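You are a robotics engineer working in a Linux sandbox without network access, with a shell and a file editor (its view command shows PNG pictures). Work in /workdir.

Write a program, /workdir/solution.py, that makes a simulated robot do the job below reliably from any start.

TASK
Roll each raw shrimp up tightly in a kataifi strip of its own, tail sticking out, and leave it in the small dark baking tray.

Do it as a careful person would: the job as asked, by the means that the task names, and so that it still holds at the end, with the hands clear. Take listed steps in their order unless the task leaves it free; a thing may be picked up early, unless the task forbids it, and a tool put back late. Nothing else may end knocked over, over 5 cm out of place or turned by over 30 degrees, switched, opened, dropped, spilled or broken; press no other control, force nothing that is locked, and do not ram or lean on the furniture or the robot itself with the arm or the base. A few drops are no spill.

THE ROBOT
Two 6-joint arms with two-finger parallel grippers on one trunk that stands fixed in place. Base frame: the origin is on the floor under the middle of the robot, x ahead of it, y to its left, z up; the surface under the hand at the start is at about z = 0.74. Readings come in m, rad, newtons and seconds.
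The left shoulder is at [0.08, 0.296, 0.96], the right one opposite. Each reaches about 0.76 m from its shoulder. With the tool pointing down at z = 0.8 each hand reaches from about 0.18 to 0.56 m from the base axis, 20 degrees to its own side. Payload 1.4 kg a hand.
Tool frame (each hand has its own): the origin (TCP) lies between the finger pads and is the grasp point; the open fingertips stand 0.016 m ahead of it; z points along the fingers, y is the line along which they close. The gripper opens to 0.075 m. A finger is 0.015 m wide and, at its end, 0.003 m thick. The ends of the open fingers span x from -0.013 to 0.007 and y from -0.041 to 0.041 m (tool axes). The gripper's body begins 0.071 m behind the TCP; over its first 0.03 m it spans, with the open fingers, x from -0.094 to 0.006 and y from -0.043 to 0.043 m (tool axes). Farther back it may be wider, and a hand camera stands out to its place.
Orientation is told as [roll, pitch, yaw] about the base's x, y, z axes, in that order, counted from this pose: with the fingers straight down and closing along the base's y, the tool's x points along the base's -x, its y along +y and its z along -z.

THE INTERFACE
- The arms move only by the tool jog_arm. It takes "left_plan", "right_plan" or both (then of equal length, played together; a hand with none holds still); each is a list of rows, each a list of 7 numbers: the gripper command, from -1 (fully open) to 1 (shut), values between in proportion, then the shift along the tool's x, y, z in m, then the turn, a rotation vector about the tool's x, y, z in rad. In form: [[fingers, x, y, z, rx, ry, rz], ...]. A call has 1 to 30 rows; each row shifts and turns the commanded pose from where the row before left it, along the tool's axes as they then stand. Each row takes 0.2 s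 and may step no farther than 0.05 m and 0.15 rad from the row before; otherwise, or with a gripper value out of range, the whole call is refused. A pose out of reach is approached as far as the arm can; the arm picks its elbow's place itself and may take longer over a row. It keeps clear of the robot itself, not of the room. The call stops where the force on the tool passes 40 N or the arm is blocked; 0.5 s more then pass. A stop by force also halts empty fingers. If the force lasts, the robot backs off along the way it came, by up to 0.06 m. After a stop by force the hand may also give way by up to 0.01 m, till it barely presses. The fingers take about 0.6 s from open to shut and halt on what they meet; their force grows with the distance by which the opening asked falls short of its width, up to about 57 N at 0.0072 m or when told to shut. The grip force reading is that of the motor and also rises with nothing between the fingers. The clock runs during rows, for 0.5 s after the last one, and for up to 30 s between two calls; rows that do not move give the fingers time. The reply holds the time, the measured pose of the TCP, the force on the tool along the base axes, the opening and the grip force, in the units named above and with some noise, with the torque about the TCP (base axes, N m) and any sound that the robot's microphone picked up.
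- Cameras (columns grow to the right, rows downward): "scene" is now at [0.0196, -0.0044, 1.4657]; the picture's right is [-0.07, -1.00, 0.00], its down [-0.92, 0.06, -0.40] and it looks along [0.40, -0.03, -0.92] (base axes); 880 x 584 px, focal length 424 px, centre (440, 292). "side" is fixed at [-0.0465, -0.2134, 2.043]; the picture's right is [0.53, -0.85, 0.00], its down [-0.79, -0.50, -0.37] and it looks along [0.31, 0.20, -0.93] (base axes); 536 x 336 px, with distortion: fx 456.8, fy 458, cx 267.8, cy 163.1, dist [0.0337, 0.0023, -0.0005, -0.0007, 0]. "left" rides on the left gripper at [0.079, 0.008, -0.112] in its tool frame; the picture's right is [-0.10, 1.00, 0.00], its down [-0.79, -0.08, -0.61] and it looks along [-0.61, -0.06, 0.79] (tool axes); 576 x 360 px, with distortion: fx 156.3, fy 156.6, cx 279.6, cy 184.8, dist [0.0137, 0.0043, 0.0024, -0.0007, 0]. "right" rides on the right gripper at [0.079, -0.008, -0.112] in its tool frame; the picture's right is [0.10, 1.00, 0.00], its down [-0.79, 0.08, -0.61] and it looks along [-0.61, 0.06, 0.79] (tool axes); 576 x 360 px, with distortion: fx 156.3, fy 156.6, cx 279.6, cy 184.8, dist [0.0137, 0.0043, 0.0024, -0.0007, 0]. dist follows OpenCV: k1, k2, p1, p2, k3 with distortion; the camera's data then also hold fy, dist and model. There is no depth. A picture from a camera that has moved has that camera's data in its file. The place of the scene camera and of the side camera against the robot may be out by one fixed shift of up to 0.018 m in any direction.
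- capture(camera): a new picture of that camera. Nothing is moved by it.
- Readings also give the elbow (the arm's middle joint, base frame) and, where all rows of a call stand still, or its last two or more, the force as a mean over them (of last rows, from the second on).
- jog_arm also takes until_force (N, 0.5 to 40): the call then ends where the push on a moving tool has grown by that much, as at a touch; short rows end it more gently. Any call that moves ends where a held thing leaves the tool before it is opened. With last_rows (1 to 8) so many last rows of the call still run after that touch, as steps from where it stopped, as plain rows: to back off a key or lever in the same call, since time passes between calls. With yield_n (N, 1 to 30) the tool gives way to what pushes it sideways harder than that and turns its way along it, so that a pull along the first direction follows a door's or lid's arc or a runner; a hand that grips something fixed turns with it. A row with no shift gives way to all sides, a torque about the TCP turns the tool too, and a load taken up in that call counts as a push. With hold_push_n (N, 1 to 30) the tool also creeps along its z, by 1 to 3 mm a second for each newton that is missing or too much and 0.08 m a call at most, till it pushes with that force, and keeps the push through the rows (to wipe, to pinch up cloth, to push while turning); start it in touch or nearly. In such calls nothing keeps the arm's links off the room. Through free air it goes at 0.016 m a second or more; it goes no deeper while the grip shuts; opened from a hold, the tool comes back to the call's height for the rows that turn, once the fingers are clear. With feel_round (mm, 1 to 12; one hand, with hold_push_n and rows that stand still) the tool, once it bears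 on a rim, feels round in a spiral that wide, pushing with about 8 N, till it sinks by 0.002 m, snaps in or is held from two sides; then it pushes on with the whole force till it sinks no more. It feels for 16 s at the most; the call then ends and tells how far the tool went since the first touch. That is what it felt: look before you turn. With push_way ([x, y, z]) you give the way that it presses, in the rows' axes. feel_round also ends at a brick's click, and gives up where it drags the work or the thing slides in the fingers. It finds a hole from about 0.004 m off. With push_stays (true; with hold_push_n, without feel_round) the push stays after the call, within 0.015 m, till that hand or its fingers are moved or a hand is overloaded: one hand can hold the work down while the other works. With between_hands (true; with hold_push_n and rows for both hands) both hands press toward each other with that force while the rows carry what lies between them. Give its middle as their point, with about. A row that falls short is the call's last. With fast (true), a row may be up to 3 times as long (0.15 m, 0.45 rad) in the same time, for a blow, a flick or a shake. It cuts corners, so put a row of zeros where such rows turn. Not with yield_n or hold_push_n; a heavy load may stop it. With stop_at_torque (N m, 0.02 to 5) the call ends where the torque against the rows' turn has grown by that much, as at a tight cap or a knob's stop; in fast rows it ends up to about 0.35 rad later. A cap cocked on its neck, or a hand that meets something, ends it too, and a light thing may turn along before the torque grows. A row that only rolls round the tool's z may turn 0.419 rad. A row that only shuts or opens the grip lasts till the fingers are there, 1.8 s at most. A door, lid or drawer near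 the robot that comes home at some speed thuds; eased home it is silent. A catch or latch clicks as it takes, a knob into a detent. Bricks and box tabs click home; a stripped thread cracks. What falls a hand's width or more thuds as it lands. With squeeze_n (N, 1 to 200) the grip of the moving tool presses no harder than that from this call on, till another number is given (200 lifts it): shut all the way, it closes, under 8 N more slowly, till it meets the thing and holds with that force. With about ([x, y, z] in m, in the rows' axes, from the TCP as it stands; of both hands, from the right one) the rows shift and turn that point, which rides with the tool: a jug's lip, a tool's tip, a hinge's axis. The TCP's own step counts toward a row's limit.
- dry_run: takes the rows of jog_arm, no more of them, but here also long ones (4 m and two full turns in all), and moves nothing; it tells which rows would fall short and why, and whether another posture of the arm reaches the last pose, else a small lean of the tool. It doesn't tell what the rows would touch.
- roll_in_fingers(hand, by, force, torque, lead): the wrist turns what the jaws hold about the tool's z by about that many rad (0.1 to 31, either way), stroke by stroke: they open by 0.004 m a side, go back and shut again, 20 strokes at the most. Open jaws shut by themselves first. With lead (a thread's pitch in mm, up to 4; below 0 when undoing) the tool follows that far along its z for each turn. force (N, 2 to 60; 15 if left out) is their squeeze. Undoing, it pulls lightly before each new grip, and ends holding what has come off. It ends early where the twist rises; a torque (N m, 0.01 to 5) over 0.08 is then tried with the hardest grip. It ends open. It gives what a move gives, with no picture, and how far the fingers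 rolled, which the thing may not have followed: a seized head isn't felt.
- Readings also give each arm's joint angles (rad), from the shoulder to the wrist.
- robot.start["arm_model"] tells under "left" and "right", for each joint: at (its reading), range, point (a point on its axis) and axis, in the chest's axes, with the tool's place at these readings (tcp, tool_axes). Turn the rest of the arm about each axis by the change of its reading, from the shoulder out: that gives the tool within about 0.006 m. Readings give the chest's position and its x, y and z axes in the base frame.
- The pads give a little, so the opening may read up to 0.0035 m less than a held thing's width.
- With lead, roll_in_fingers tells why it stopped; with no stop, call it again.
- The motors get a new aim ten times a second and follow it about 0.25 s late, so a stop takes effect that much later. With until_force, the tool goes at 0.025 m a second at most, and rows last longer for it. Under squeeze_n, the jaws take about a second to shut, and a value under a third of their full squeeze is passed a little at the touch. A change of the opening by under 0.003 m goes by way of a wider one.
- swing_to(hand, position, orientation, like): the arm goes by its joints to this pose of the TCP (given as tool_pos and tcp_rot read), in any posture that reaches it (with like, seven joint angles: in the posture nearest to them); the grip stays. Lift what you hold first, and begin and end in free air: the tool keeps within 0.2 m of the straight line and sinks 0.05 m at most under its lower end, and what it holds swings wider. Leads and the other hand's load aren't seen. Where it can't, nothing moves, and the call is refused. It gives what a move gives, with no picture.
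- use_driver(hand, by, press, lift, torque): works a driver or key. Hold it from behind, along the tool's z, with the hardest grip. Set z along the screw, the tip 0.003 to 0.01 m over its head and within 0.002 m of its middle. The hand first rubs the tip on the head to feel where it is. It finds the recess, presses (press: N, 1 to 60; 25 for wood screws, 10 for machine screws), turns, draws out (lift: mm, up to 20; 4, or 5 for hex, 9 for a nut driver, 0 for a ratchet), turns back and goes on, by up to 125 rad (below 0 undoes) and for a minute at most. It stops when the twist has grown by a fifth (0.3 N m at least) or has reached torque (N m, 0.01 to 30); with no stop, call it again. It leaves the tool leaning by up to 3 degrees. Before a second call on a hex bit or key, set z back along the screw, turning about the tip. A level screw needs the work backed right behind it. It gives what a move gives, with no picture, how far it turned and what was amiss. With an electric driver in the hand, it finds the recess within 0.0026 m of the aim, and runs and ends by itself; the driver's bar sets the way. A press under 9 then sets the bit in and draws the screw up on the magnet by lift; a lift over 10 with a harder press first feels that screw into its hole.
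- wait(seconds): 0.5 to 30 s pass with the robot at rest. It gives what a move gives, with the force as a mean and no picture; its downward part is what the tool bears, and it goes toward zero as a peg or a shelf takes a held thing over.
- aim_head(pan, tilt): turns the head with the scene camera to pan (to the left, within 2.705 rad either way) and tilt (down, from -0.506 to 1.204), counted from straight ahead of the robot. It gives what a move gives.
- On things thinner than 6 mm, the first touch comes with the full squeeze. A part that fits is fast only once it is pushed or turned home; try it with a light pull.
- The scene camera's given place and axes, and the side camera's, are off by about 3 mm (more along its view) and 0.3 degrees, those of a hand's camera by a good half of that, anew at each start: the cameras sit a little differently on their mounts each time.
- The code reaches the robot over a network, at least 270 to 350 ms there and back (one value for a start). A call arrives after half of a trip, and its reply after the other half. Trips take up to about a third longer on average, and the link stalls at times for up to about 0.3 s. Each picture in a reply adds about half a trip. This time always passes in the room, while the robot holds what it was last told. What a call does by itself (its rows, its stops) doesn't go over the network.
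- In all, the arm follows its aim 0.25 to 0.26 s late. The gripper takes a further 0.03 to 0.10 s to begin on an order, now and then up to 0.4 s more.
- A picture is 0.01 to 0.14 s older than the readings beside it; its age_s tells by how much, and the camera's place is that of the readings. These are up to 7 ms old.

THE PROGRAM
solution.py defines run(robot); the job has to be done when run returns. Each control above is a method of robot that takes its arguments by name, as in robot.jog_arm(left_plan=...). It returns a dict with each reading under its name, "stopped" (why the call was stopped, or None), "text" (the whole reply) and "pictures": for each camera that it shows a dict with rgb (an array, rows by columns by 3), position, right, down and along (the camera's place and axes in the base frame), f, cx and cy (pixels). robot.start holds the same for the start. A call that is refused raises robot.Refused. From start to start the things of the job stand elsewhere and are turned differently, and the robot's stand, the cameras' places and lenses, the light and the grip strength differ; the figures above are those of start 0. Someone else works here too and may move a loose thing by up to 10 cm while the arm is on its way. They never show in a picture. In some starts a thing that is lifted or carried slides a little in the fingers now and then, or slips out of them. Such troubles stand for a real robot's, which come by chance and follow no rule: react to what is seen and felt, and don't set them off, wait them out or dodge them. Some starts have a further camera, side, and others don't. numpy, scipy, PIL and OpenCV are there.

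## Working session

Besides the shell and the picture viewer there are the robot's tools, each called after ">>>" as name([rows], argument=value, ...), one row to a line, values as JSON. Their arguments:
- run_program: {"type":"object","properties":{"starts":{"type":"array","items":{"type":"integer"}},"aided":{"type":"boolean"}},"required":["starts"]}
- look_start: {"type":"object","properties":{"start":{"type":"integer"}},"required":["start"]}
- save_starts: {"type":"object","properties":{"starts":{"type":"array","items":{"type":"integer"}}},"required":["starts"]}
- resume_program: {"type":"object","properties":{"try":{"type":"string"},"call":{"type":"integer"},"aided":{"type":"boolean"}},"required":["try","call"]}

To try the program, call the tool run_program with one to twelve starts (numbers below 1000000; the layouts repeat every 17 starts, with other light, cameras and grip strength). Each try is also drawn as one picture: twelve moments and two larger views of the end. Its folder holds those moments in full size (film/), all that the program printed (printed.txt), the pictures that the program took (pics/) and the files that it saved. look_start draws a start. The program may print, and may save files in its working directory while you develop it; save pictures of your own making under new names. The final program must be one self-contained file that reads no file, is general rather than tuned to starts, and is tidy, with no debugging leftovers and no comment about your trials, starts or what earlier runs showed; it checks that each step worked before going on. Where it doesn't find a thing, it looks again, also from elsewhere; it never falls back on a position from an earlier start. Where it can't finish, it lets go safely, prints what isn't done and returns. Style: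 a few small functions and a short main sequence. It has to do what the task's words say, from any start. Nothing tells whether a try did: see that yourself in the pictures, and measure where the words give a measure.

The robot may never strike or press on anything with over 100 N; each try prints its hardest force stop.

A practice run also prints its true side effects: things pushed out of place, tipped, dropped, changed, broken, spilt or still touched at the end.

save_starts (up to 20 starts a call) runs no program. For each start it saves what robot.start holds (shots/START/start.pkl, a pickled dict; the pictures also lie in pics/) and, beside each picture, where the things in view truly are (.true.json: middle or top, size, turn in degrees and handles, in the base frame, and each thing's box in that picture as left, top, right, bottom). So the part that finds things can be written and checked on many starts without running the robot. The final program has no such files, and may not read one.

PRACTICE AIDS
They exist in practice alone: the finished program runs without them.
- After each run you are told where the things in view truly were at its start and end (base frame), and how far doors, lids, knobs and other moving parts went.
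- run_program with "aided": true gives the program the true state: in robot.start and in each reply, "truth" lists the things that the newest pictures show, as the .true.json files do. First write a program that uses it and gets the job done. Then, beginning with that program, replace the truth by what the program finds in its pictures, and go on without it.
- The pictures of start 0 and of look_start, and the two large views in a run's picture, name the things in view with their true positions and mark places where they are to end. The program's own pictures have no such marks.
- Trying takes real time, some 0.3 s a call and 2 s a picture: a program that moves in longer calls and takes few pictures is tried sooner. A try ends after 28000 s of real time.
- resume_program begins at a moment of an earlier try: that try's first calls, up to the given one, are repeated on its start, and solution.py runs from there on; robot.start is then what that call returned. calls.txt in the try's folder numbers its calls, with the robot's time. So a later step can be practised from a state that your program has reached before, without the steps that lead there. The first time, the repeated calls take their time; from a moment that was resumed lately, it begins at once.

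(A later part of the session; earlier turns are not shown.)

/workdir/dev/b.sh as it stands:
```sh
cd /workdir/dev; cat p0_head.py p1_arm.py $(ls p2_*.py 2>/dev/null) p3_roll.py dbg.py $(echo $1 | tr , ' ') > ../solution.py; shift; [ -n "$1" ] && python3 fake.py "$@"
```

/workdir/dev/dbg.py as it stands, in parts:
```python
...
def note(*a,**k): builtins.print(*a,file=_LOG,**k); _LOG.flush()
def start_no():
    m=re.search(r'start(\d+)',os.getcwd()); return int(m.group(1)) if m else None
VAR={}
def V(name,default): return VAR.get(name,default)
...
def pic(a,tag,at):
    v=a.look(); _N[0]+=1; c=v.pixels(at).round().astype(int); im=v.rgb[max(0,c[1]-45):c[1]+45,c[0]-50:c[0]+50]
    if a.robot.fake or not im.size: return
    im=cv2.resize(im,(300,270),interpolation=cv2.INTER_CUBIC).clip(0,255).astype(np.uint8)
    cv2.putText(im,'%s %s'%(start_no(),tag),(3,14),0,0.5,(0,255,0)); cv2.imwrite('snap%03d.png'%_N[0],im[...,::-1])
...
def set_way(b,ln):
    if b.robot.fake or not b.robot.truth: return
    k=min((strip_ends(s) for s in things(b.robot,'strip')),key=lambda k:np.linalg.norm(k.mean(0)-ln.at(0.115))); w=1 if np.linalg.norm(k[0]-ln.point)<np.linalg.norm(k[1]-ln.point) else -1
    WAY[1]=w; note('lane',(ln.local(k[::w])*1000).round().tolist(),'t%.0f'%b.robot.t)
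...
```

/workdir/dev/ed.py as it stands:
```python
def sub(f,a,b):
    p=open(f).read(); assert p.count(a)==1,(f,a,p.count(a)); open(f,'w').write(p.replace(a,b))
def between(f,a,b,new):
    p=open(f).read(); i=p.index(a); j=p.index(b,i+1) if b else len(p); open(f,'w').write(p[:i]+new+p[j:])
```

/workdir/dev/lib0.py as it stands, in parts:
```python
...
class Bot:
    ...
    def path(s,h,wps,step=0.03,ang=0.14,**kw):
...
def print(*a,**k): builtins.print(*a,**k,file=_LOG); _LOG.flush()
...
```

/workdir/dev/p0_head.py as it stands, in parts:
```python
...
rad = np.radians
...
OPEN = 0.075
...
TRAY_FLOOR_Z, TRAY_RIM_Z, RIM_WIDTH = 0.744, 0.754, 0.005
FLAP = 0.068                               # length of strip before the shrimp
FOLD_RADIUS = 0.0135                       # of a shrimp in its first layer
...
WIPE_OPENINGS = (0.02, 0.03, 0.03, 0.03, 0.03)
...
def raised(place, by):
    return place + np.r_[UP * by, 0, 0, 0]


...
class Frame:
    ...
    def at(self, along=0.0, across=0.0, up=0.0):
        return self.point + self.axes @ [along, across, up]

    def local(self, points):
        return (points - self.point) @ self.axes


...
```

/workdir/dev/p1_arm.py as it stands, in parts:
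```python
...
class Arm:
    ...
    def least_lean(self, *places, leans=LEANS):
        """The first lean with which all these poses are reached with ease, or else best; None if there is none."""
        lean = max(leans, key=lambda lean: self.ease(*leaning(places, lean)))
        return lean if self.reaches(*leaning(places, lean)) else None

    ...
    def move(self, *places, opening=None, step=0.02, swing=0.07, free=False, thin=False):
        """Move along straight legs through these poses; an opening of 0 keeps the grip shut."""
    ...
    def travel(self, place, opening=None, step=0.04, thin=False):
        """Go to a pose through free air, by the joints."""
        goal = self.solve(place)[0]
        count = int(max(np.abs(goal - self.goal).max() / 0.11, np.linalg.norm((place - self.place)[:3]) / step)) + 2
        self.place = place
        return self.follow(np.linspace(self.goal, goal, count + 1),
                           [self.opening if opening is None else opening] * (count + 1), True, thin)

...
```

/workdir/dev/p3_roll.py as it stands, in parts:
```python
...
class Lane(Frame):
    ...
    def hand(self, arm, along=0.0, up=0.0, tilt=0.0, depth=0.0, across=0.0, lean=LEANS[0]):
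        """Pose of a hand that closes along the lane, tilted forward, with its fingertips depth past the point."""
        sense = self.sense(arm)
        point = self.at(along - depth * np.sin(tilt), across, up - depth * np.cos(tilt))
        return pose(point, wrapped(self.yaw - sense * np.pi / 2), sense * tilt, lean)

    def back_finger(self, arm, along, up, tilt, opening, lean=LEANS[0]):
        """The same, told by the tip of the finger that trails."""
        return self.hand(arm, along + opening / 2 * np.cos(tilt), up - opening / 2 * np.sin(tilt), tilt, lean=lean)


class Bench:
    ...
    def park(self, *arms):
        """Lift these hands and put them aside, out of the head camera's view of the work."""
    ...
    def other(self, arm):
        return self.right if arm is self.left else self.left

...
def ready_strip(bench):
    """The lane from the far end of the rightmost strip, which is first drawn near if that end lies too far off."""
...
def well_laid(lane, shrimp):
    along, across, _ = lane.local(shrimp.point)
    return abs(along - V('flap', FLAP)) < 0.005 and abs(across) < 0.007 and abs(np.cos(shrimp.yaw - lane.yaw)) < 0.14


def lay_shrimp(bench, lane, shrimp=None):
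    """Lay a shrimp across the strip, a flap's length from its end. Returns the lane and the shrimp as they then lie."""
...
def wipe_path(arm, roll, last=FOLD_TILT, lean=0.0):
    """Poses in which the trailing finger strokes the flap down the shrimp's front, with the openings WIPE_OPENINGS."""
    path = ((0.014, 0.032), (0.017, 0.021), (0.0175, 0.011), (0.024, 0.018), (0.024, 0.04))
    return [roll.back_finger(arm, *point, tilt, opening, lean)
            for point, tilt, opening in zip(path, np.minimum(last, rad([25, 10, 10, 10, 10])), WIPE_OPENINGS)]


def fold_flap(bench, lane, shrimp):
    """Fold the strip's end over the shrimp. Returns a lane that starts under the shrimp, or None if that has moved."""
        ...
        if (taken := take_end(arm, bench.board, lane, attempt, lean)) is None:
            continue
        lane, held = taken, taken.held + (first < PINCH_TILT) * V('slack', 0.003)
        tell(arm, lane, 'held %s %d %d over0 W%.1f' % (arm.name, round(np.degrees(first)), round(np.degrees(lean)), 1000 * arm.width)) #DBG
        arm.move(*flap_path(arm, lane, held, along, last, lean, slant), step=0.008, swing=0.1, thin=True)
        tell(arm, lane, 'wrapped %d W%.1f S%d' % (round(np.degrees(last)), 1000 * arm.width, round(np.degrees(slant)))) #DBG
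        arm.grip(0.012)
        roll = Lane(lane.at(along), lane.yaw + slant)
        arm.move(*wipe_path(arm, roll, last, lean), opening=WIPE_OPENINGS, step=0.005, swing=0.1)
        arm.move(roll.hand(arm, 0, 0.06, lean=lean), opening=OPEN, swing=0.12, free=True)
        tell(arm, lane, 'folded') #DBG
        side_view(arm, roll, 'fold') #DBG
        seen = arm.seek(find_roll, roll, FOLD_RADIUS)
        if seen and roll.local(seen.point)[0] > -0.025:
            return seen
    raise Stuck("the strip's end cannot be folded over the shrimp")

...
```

```bash
cd /workdir; ls runs/052_start70 | tr '\n' ' '; ls runs/052_start70/film; awk '$1>560 && $1<680' runs/052_start70/calls.log | cut -c1-170; cat dev/ds.py
```

```text
calls.log calls.txt d001_scene.pkl d002_scene.pkl d003_scene.pkl d004_end.pkl d005_scene.pkl d006_end.pkl d007_scene.pkl d008_shrimp.pkl d009_shrimp.pkl d010_shrimp.pkl d011_shrimp.pkl d012_end.pkl d013_shrimp.pkl d014_end.pkl d015_roll.pkl d016_scene.pkl d017_wall.pkl d018_wall.pkl d019_roll.pkl d020_wall.pkl d021_roll.pkl d022_wall.pkl d023_roll.pkl d024_wall.pkl d025_roll.pkl d026_wall.pkl d027_roll.pkl d028_wall.pkl d029_roll.pkl d030_wall.pkl d031_roll.pkl d033_scene.pkl d034_end.pkl d035_scene.pkl d036_end.pkl d037_scene.pkl d038_shrimp.pkl d039_scene.pkl d040_shrimp.pkl d041_shrimp.pkl d042_end.pkl d043_shrimp.pkl d044_end.pkl d045_roll.pkl d046_scene.pkl d047_wall.pkl d048_wall.pkl d049_roll.pkl d050_roll.pkl d051_wall.pkl d052_roll.pkl d053_wall.pkl d054_roll.pkl d055_wall.pkl d056_roll.pkl d057_wall.pkl d058_roll.pkl d059_wall.pkl d060_roll.pkl d061_wall.pkl d062_roll.pkl d063_wall.pkl d064_roll.pkl d065_wall.pkl d066_roll.pkl d067_wall.pkl d068_roll.pkl d069_wall.pkl d070_roll.pkl d072_wall.pkl d073_roll.pkl d074_scene.pkl film film.png log.txt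 pics printed.txt snap032.png snap071.png solution.py 00_0s.png
01_46s.png
02_80s.png
03_119s.png
04_170s.png
05_255s.png
06_358s.png
07_473s.png
08_533s.png
09_659s.png
10_776s.png
11_869s.png
563.8 r n12 [ 558.3 -339.4  813.4] [ -0. -24.  10.] q [-14.  64.  45.  67.  64.  -9.] F [-5.  2. -0.] w59.7 
567.2 r n6 [ 557.4 -338.3  784.3] [-0.  0. 10.] q [-5. 57. 61. 52. 89. -4.] F [-2. -0. -1.] w4.4 
568.8 r n4 [ 556.2 -339.9  755.9] [-0.  0. 10.] q [-6. 60. 63. 48. 89. -4.] F [-3. -1.  1.] w4.4 
570.2 r n3 [ 555.2 -339.8  753.7] [-0.  0. 10.] q [-6. 60. 63. 48. 89. -4.] F [-1. -1.  1.] w4.4 
571.7 r n3 [ 555.5 -339.4  752.4] [-0.  0. 10.] q [-5. 60. 64. 47. 89. -4.] F [-1.  0.  1.] w4.4 
573.1 r n3 [ 555.4 -338.9  750.4] [-0.  0. 10.] q [-5. 60. 64. 47. 89. -4.] F [-0.  1.  2.] w4.4 
574.5 r n3 [ 555.2 -340.   747.1] [-0.  0. 10.] q [-6. 60. 63. 47. 89. -4.] F [1. 0. 1.] w4.4 
575.9 r n3 [ 555.9 -340.4  746.2] [-0.  0. 10.] q [-6. 60. 64. 47. 89. -4.] F [2. 1. 5.] w4.4 
577.3 r n3 [ 555.6 -339.8  745.4] [-0.  0. 10.] q [-6. 60. 64. 46. 89. -4.] F [ 4. -0. 11.] w4.4 
580.4 r n11 [ 556.  -327.5  791.1] [  0. -25.  10.] q [-13.  64.  50.  62.  64.  -8.] F [-1.  0.  2.] w60.4 
583.1 r n4 [ 554.  -327.2  818. ] [  0. -25.  10.] q [-13.  62.  48.  66.  63.  -8.] F [-0.  0. -2.] w60.4 
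589.2 r n11 [ 309.8 -444.6  977.4] [-0. -0. -0.] q [-29.  12.  89.  80.  90. -27.] F [ 4. -2.  1.] w60.4 
592.9 l n14 [446.2 -42.8 824.8] [-90.   5.  25.] q [ 37.  56.  55.  58.  66. -46.] F [-6.  4.  0.] w3.4 [-44.  -4. -51.] 
594.7 l n5 [446.5 -43.7 775.1] [-90.   5.  25.] q [ 37.  60.  59.  51.  66. -46.] F [-4.  2.  0.] w3.4 [-45.  -3.  -1.] 
596.2 l n3 [447.6 -44.1 772.8] [-90.   5.  25.] q [ 37.  60.  59.  51.  66. -46.] F [-0.  0.  2.] w3.4 [-46.  -3.   1.] 
597.6 l n3 [447.9 -43.6 769.9] [-90.   5.  25.] q [ 37.  60.  59.  51.  66. -46.] F [-3.  1.  1.] w3.4 [-46.  -3.   4.] 
599.0 l n3 [447.7 -44.3 767.6] [-90.   5.  25.] q [ 37.  61.  59.  50.  66. -46.] F [ 1. -0.  1.] w3.4 [-46.  -3.   6.] 
600.4 l n3 [447.8 -43.8 766.4] [-90.   5.  25.] q [ 37.  61.  59.  50.  66. -46.] F [ 3. -1.  4.] w3.2 [-46.  -3.   8.] 
601.8 l n3 [448.3 -44.8 765.9] [-90.   5.  25.] q [ 37.  61.  58.  50.  66. -46.] F [-6.  4.  5.] w3.2 [-46.  -2.   8.] 
603.2 l n3 [448.1 -44.7 765.7] [-90.   5.  25.] q [ 37.  61.  58.  50.  66. -46.] F [1. 1. 7.] w3.2 [-46.  -2.   8.] 
604.7 l n3 [446.9 -46.1 765.5] [-90.   5.  25.] q [ 37.  61.  59.  50.  66. -46.] F [ 3. -1. 12.] w3.2 [-45.  -1.   8.] 
606.5 l n5 [446.5 -44.5 806.5] [-90.   6.  25.] q [ 37.  58.  55.  57.  66. -46.] F [-1.  1. -2.] w3.4 [-45.  -3. -32.] 
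608.1 l n4 [416.6 -43.5 819.4] [-90.   5.  25.] q [ 39.  50.  67.  52.  66. -44.] F [ 4. -3. -1.] w74.7 [-15.  -3. -45.] 
610.5 l n3 [409.4 -41.1 808.1] [-90.   5.  25.] q [ 39.  49.  72.  48.  67. -43.] F [ 5. -3. -1.] w55.7 [ -7.  -6. -34.] 
614.5 l n16 [409.5 -41.2 769.3] [-89.   5.  25.] q [ 40.  52.  75.  41.  67. -43.] F [-2.  2.  2.] w32.7 [-8. -6.  5.] 
616.3 l n2 [408.9 -40.3 767.8] [-90.   5.  25.] q [ 40.  52.  76.  41.  67. -43.] F [ 3. -3.  1.] w24.5 [-9. -6.  6.] 
619.5 l n12 [383.  -41.4 950.6] [-90.  -0.  25.] q [ 43.  35.  63.  66.  71. -40.] F [ 5. -4.  2.] w24.5 [-9. -5.  5.] 
624.4 l n20 [ 400.1 -214.8  963.5] [ 0. 35. 25.] q [54. 46. 53. 41. 92. 65.] F [-3.  4. -1.] w24.1 [-7. -2. -1.] 
629.6 l n22 [412.6 -40.3 785.6] [-0. 10. 25.] q [44. 41. 93. 22. 99. 48.] F [ 4. -3. -2.] w24.3 [-4. -7. -6.] 
632.6 l n8 [417.3 -29.1 776.5] [-0. 11. 26.] q [43. 40. 97. 17. 99. 47.] F [-1.  3.  6.] w22.0 [-4. -7. -2.] 
634.0 l n2 [415.4 -28.9 774.5] [-0. 11. 26.] q [43. 41. 97. 17. 99. 47.] F [-1.  1.  1.] w30.2 [ -3. -10.   1.] 
636.7 l n7 [413.2 -19.3 811.7] [ 0. 10. 25.] q [43. 35. 96. 25. 99. 46.] F [ 0. -1. -3.] w60.2 [ -1. -20. -37.] 
638.5 l n5 [412.1 -20.  851. ] [-0. 10. 25.] q [43. 32. 93. 32. 99. 46.] F [ 2. -1. -1.] w60.2 [ -0. -19. -76.] 
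641.7 l n12 [307.5 300.7 979.1] [ 0.  0. -0.] q [ 0.  4. 97. 80. 89.  4.] F [ 4. -1.  2.] w60.2 
645.8 r n16 [419.5   1.5 821.1] [ 0. 15. 15.] q [ 45.  54.  60.  67. 111.  44.] F [-4. -4.  0.] w3.0 [ -8. -40. -46.] 
647.6 r n5 [417.4   0.9 771.3] [-0. 15. 15.] q [ 45.  57.  65.  59. 111.  44.] F [-4. -4.  1.] w3.0 [ -5. -40.   4.] 
649.2 r n3 [416.9   1.3 768.8] [-0. 15. 15.] q [ 45.  57.  66.  58. 111.  45.] F [3. 3. 1.] w3.0 [ -5. -40.   6.] 
650.6 r n3 [416.8   1.7 768.3] [-0. 15. 15.] q [ 45.  57.  66.  58. 111.  45.] F [-3. -4.  1.] w3.0 [ -5. -41.   7.] 
652.0 r n3 [416.7   2.  767.5] [-0. 15. 15.] q [ 45.  57.  66.  57. 111.  45.] F [-4. -3.  4.] w3.0 [ -5. -41.   7.] 
653.5 r n3 [417.5   1.4 767.3] [-0. 15. 15.] q [ 45.  58.  65.  58. 111.  45.] F [-4. -4.  5.] w3.0 [ -6. -40.   8.] 
654.9 r n3 [417.2   1.4 766.8] [-0. 16. 15.] q [ 45.  58.  65.  58. 111.  45.] F [ 0. -0.  9.] w3.0 [ -5. -40.   8.] 
656.9 r n5 [419.4   2.  805. ] [-0. 16. 15.] q [ 45.  55.  60.  65. 111.  45.] F [ 4.  5. -2.] w3.0 [ -7. -41. -30.] 
658.5 r n4 [417.3 -30.8 821.3] [ 0. 16. 15.] q [ 42.  47.  71.  61. 111.  41.] F [ 4.  5. -0.] w74.9 [ -5.  -8. -46.] 
660.8 r n3 [434.8 -36.4 818.7] [-0. 15. 15.] q [ 40.  49.  68.  61. 111.  39.] F [-2. -2.  0.] w55.9 [-23.  -2. -44.] 
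664.9 r n16 [433.9 -34.8 772.5] [ 0. 15. 15.] q [ 40.  53.  72.  53. 111.  39.] F [-4. -4.  1.] w33.1 [-22.  -7.   3.] 
666.7 r n2 [434.2 -33.5 772.3] [ 0. 15. 15.] q [ 41.  53.  72.  53. 111.  39.] F [-1. -2.  2.] w24.5 [-21.  -8.   3.] 
669.9 r n12 [432.9 -58.7 950.4] [ 0. 15. 15.] q [ 38.  44.  48.  86. 111.  37.] F [-5. -4. -3.] w24.5 [-24.  -5.   3.] 
673.7 r n15 [ 539.  -501.2  948.2] [-1. 35. 15.] q [-13.  41.  60.  54. 119. -22.] F [ 4. -1.  1.] w24.5 [-20.  -5.   2.] 
import pickle,glob,sys,numpy as np,cv2
G={}
def code(*files):
    src=''.join(open('/workdir/dev/'+f).read() for f in files); src='\n'.join(l for l in src.split('\n') if '#DBG' not in l or '#DBG2' in l); exec(src,G); return G
G['V']=lambda n,d:d
code('p0_head.py','p1_arm.py','p2_see.py','p3_roll.py'); globals().update({k:v for k,v in G.items() if not k.startswith('__')})
np.set_printoptions(precision=1,suppress=True,linewidth=200)
def load(f):
    d=pickle.load(open(f,'rb')); v=View.__new__(View); v.__dict__.update(d['view']); v.rgb=v.rgb.astype(np.float32); d['v']=v; d['name']=f.split('/')[-2].replace('_start','.')[1:]+'.'+f.split('/')[-1][1:4].lstrip('0')
    if d['near']: d['near']=Lane(*d['near'])
    t=d['truth'] or []; d['T']=t['things'] if isinstance(t,dict) else t; return d
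def th(d,name): return [x for x in d['T'] if name in x['name'] and ('centre' in x or 'top' in x)]
def files(pat,tag): return sorted(glob.glob(f'/workdir/runs/{pat}/d*_{tag}.pkl'))
def label(im,t):
    im=np.ascontiguousarray(np.clip(im,0,255).astype(np.uint8)); cv2.putText(im,t,(2,11),0,0.38,(0,255,0)); return im
def sheet(ims,cols,out='/workdir/v/a.png'):
    h,w=max(i.shape[0] for i in ims),max(i.shape[1] for i in ims); rows=-(-len(ims)//cols); S=np.zeros((rows*h,cols*w,3),np.uint8)
    for k,i in enumerate(ims): S[k//cols*h:k//cols*h+i.shape[0],k%cols*w:k%cols*w+i.shape[1]]=i
    cv2.imwrite(out,S[...,::-1])
def lane_pic(d,along=(-0.04,0.07),across=(-0.05,0.05),up=0.013,cell=0.0006,gain=1.3):
    n=d['near']; return label(d['v'].colours(grid(Frame(n.at(up=up),n.yaw),along,across,cell)).transpose(1,0,2)[::-1]*gain,d['name'])
def grip_point(t): return np.array(t['centre'])+0.021*heading(rad(t['yaw']))
def ends(t): c=np.array(t['own_corners']); return np.array([c[:2].mean(0),c[2:].mean(0)])
def true_board(d):
    b=th(d,'board'); return Frame([*b[0]['centre'][:2],BOARD_Z],wrapped(rad(b[0]['yaw']+90),np.pi)) if b else None
_W={}
def white_for(f,arm):
    key=(f.rsplit('/',1)[0],arm)
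    if key not in _W:
        ws=[]
        for g in sorted(glob.glob(key[0]+'/d*_*.pkl')):
            if 'scene' in g: continue
            d=load(g)
            if d['arm']==arm and (g.endswith('end.pkl') or g.endswith('roll.pkl')) and d['near'].point[2]>0.755:
                c=d['v'].colours(grid(d['near'],(0.09,0.14) if g.endswith('end.pkl') else (0.03,0.07),(-0.008,0.008),0.002)).reshape(-1,3); ws.append(np.median(tint_of(c),0)-STRIP_TINT)
            if len(ws)>=8: break
        _W[key]=np.median(sorted(ws,key=lambda w:abs(w[0]-0.21)+abs(w[1]-0.3)+0.2*abs(w[2]-4.45))[:2],0) if ws else np.array([0.21,0.29,4.5])
    return _W[key]
def loadw(f):
    d=load(f)
    if not hasattr(d['v'],'white') or not np.any(d['v'].white): d['v'].white=white_for(f,d['arm'])
    return d
```

View /workdir/runs/052_start70/film.png

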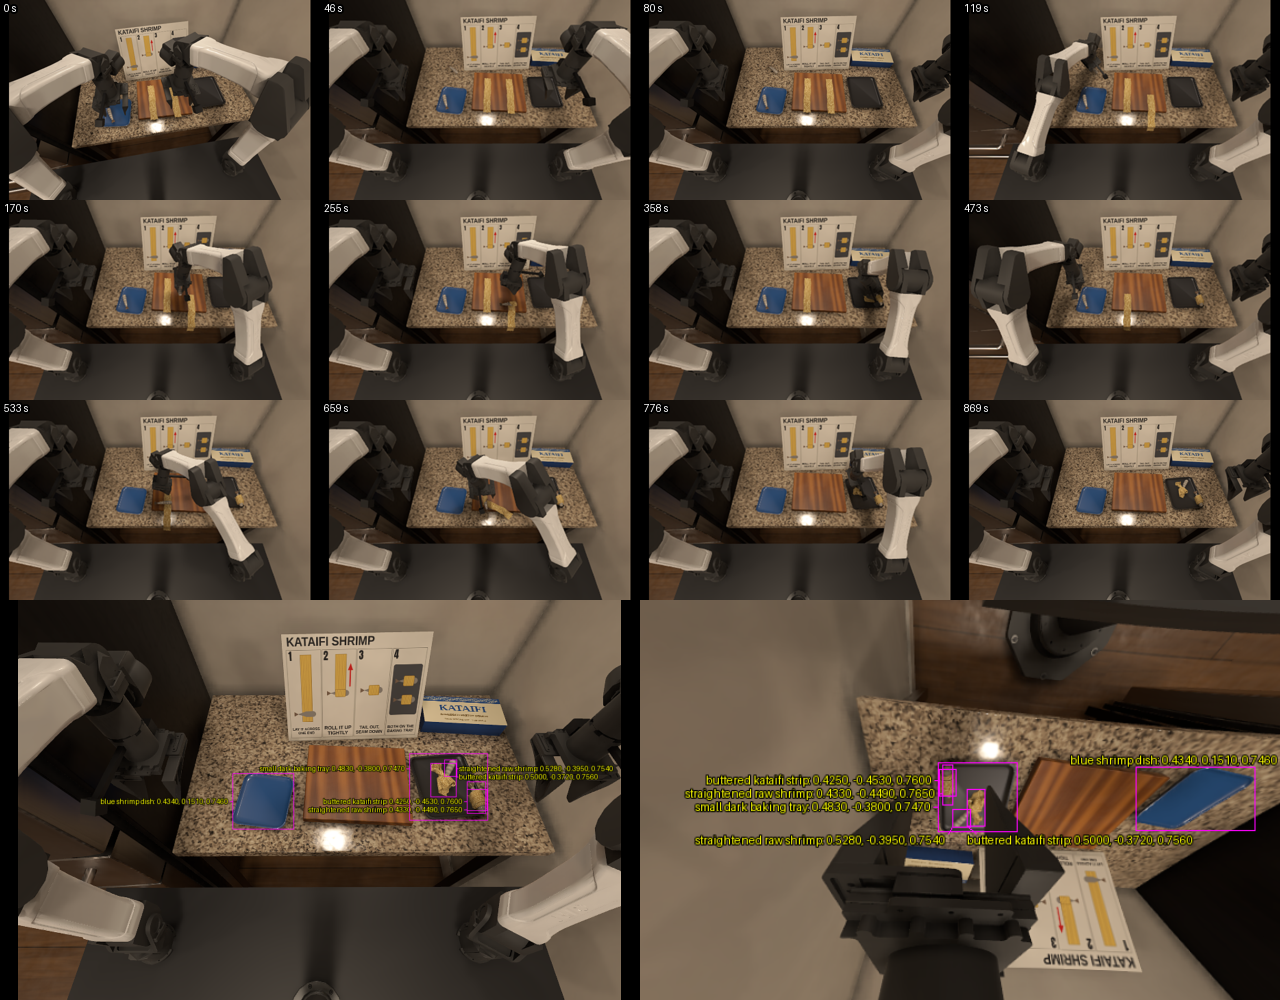

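```bash
cd /workdir; for f in runs/052_start*; do echo -n "${f##*start}: "; grep -h "^pick\|^laid\|^held\|^STOP" $f/log.txt | awk '/^pick/{printf "%s", substr($2,1,1)} /STOP/{printf "!"} /^laid/{match($0,/\[.*\]/); r=substr($0,RSTART,RLENGTH); match($0,/ y-?[0-9]+/); y=substr($0,RSTART,RLENGTH); match($0,/ r[0-9]+/); printf "%s%s%s  ", r, y, substr($0,RSTART,RLENGTH)} /^held/{printf " || "}'; echo; done; grep -h "^z" runs/052_start*/log.txt | cut -c1-90 | head -60
```

```text
68: l[69. -3.] y0 r69   || l[68.  1.] y3 r70   || 
69: l[68. -1.] y2 r67   || l[65. -3.] y0 r66   || 
70: lr[68.  2.] y3 r68   || l!l[65.  1.] y4 r65   || !
73: l[71. 15.] y0 r71  r[68.  3.] y0 r68   || l[69. -0.] y0 r72   || 
74: ll[71. -1.] y1 r70   || l[54. -0.] y1 r53  r[71.  7.] y1 r71  r[67. -1.] y1 r68   || 
75: l[75.  9.] y2 r75  r[67.  5.] y0 r67   || l[72.  5.] y1 r74   || 
76: lr[65. -4.] y4 r67   || l[69.  4.] y0 r69   || 
77: l[79.  9.] y9 r77  r[64.  2.] y-2 r66   || l[64.  0.] y0 r67   || 
79: l!l[ 81. -14.] y21 r80  r[64.  5.] y0 r66   || l[ 73. -19.] y6 r73  r[73.  0.] y1 r73  r[67. -1.] y0 r68   || 
80: l!l[70. -8.] y0 r69  l[70. -1.] y0 r71   || l[64.  2.] y1 r66   || 
81: l[68. -1.] y0 r68   || l[67.  1.] y0 r69   || 
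83: l[75.  7.] y3 r73  r[68.  1.] y0 r68   || l[67. -4.] y0 r68   || 
z-0.5 F1 s-9,12,14.0 n230 | z50.7 F-0 s-10,13,12.0 n230
z-0.0 F1 s-9,8,16.0 n231 | z51.6 F-1 s-10,8,13.0 n231
z0.2 F1 s-9,-2,15.0 n223 | z50.5 F-1 s-9,-1,13.0 n223
z0.2 F1 s-6,-0,20.0 n224 | z48.8 F0 s-6,-0,13.0 n224
z1.0 F3 s-3,-7,11.0 n230 | z48.6 F-2 s-3,-4,10.0 n230
z0.9 F1 s-11,-11,18.0 n202 | z50.6 F-1 s-11,-13,13.0 n202
z0.5 F1 s-7,-4,19.0 n207 | z50.9 F-2 s-6,-6,12.0 n207
z1.1 F1 s9,-2,14.0 n229 | z50.0 F0 s9,-2,13.0 n229
z0.2 F2 s10,3,17.0 n229 | z49.2 F-2 s11,1,13.0 n229
z-1.3 F0 s12,7,16.0 n230 | z47.8 F-2 s12,7,12.0 n230
z0.3 F0 s3,9,13.0 n221 | z50.3 F-2 s4,10,12.0 n221
z3.1 F7 s5,12,12.0 n223 | z51.0 F-1 s19,7,13.0 n223
z0.1 F2 s3,1,17.0 n223 | z49.2 F-2 s4,2,13.0 n223
z-1.1 F1 s3,2,17.0 n223 | z49.0 F-3 s4,4,13.0 n223
z0.1 F2 s-14,-14,13.0 n182 | z52.7 F-1 s-15,-12,12.0 n182
z-0.1 F2 s-7,-9,17.0 n182 | z50.3 F-2 s-7,-8,13.0 n182
z-1.3 F2 s-11,-9,13.0 n187 | z49.1 F-2 s-11,-10,13.0 n187
z1.1 F1 s2,1,14.0 n230 | z49.9 F-1 s3,-1,10.0 n230
z-0.3 F1 s-0,6,17.0 n230 | z49.1 F-1 s0,6,13.0 n230
z-0.7 F1 s-0,4,15.0 n231 | z49.1 F-2 s1,2,13.0 n231
z-1.9 F7 s-8,4,13.0 n230 | z58.3 F-1 s-13,11,12.0 n223
z0.4 F1 s-3,7,17.0 n223 | z49.4 F-2 s-3,6,13.0 n224
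z-0.7 F1 s-2,10,15.0 n231 | z52.1 F-2 s-1,8,13.0 n231
z-0.6 F6 s-2,7,12.0 n223 | z49.7 F-1 s-9,22,11.0 n224
z-1.0 F1 s5,2,17.0 n224 | z49.3 F-2 s4,2,13.0 n224
z0.4 F8 s3,9,12.0 n223 | z49.1 F-2 s-5,26,10.0 n223
z0.5 F2 s2,8,17.0 n223 | z49.5 F-2 s-0,7,13.0 n223
z-0.3 F1 s2,4,18.0 n223 | z50.8 F-1 s1,5,12.0 n223
z0.6 F1 s-13,4,15.0 n199 | z49.8 F-2 s-13,3,13.0 n199
z0.3 F2 s-13,1,17.0 n203 | z48.8 F-3 s-13,-1,13.0 n203
z-0.4 F1 s-13,-5,18.0 n213 | z49.8 F-2 s-10,-6,12.0 n213
z-0.7 F-0 s-4,3,16.0 n230 | z49.6 F-2 s-3,1,13.0 n230
z-0.8 F0 s-2,3,16.0 n231 | z49.3 F-2 s-3,4,13.0 n231
z1.3 F3 s-9,9,13.0 n179 | z50.0 F-2 s-13,2,13.0 n179
z-0.5 F1 s-12,3,18.0 n179 | z49.8 F-1 s-11,4,13.0 n179
z-0.6 F1 s-6,10,16.0 n181 | z49.1 F-2 s-7,10,12.0 n181
```

```bash
cd /workdir/dev; mkdir -p old9; cp p?_*.py dbg.py old9/; python3 - <<'E'
from ed import *
sub('p3_roll.py','''    path = ((0.014, 0.032), (0.017, 0.021), (0.0175, 0.011), (0.024, 0.018), (0.024, 0.04))
    return [roll.back_finger(arm, *point, tilt, opening, lean)
            for point, tilt, opening in zip(path, np.minimum(last, rad([25, 10, 10, 10, 10])), WIPE_OPENINGS)]
''','''    path = ((0.014, 0.032, 25), (0.017, 0.021, 10), (0.0175, 0.011, 10), (0.024, 0.018, 10), (0.024, 0.04, 10))
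    if V('wipe', 0): path = ((-0.006, 0.038, 20), (0.0, 0.030, 15), (0.011, 0.0265, 10), (0.0165, 0.019, 10), *path[2:]) #DBG
    return [roll.back_finger(arm, along, up, rad(tilt), opening, lean) for (along, up, tilt), opening in zip(path, wipe_openings())]


def wipe_openings():
    return (0.04,) * 3 + (0.03,) * 4 if V('wipe', 0) else WIPE_OPENINGS
''')
sub('p3_roll.py','opening=WIPE_OPENINGS, step=0.005','opening=wipe_openings(), step=0.005')
sub('p3_roll.py','''    return abs(along - V('flap', FLAP)) < 0.005 and''','''    return abs(along - V('flap', FLAP) - 0.001) < 0.0045 and''')
sub('p0_head.py','FLAP = 0.068 ','FLAP = 0.071 ')
E
cat > xf.py <<'E'
_i=(start_no() or 0); _done=[]
_fs,_fb=find_strips,find_bare_shrimps
def find_strips(v,b): return [s for s in _fs(v,b) if not any(abs(d.local(s.point)[1])<0.05 for d in _done)]
def find_bare_shrimps(v,b): return [s for s in _fb(v,b) if not any(np.linalg.norm((d.point-s[1].point)[:2])<0.06 for d in _done)]
def roll_up(bench,second):
    k=(_i//17+2*second+second*(_i%2))%4; VAR.update(wipe=k%2,taut=(0.002,-0.002)[k//2]); note(VAR)
    lane=ready_strip(bench); set_way(bench,lane)
    for _ in range(4):
        lane,shrimp=lay_shrimp(bench,lane)
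        if roll:=fold_flap(bench,lane,shrimp): break
    _done.append(roll)
    arm=bench.right if not second else bench.left
    bench.park(bench.other(arm))
    lean=arm.least_lean(roll.hand(arm,0,0.06),leans=rad([45,40,35,30,25,20,10]))
    if lean:
        arm.move(raised(arm.place,0.02)); arm.travel(roll.hand(arm,0,0.06,lean=lean),OPEN); pic(arm,'w%d t%d'%(k%2,k//2),roll.at(0,0,0.015))
E
sh b.sh stub.py,xf.py 0 6 2>&1 | cut -c1-300; sh b.sh xf.py; python3 -c "
for i in [0,18,37,55,5,23,42,60,10,28,47,67]: print(i,i%17,[(i//17+2*s+s*(i%2))%4 for s in (0,1)])"
```

```text
== 0 time 164 p L [-34  0 10] z75 w250 w250|held R -5 5 over0 W20|wrapped 40 W20 S0|p L [-76  0 10] z83 w250 w250|held L -5 5 over0 W20|wrapped 40 W20 S0  
== 6 time 205 draw R by 73 W20 [92 30 5]|p L [86 0 15] z82 w250 w250|held R -5 5 over0 W20|wrapped 40 W20 S0|p L [80 0 10] z83 w250 w250|held R -5 30 over0 W20|wrapped 40 W20 S0  
0 0 [0, 2]
18 1 [1, 3]
37 3 [2, 1]
55 4 [3, 2]
5 5 [0, 3]
23 6 [1, 0]
42 8 [2, 0]
60 9 [3, 1]
10 10 [0, 2]
28 11 [1, 3]
47 13 [2, 1]
67 16 [3, 2]
```

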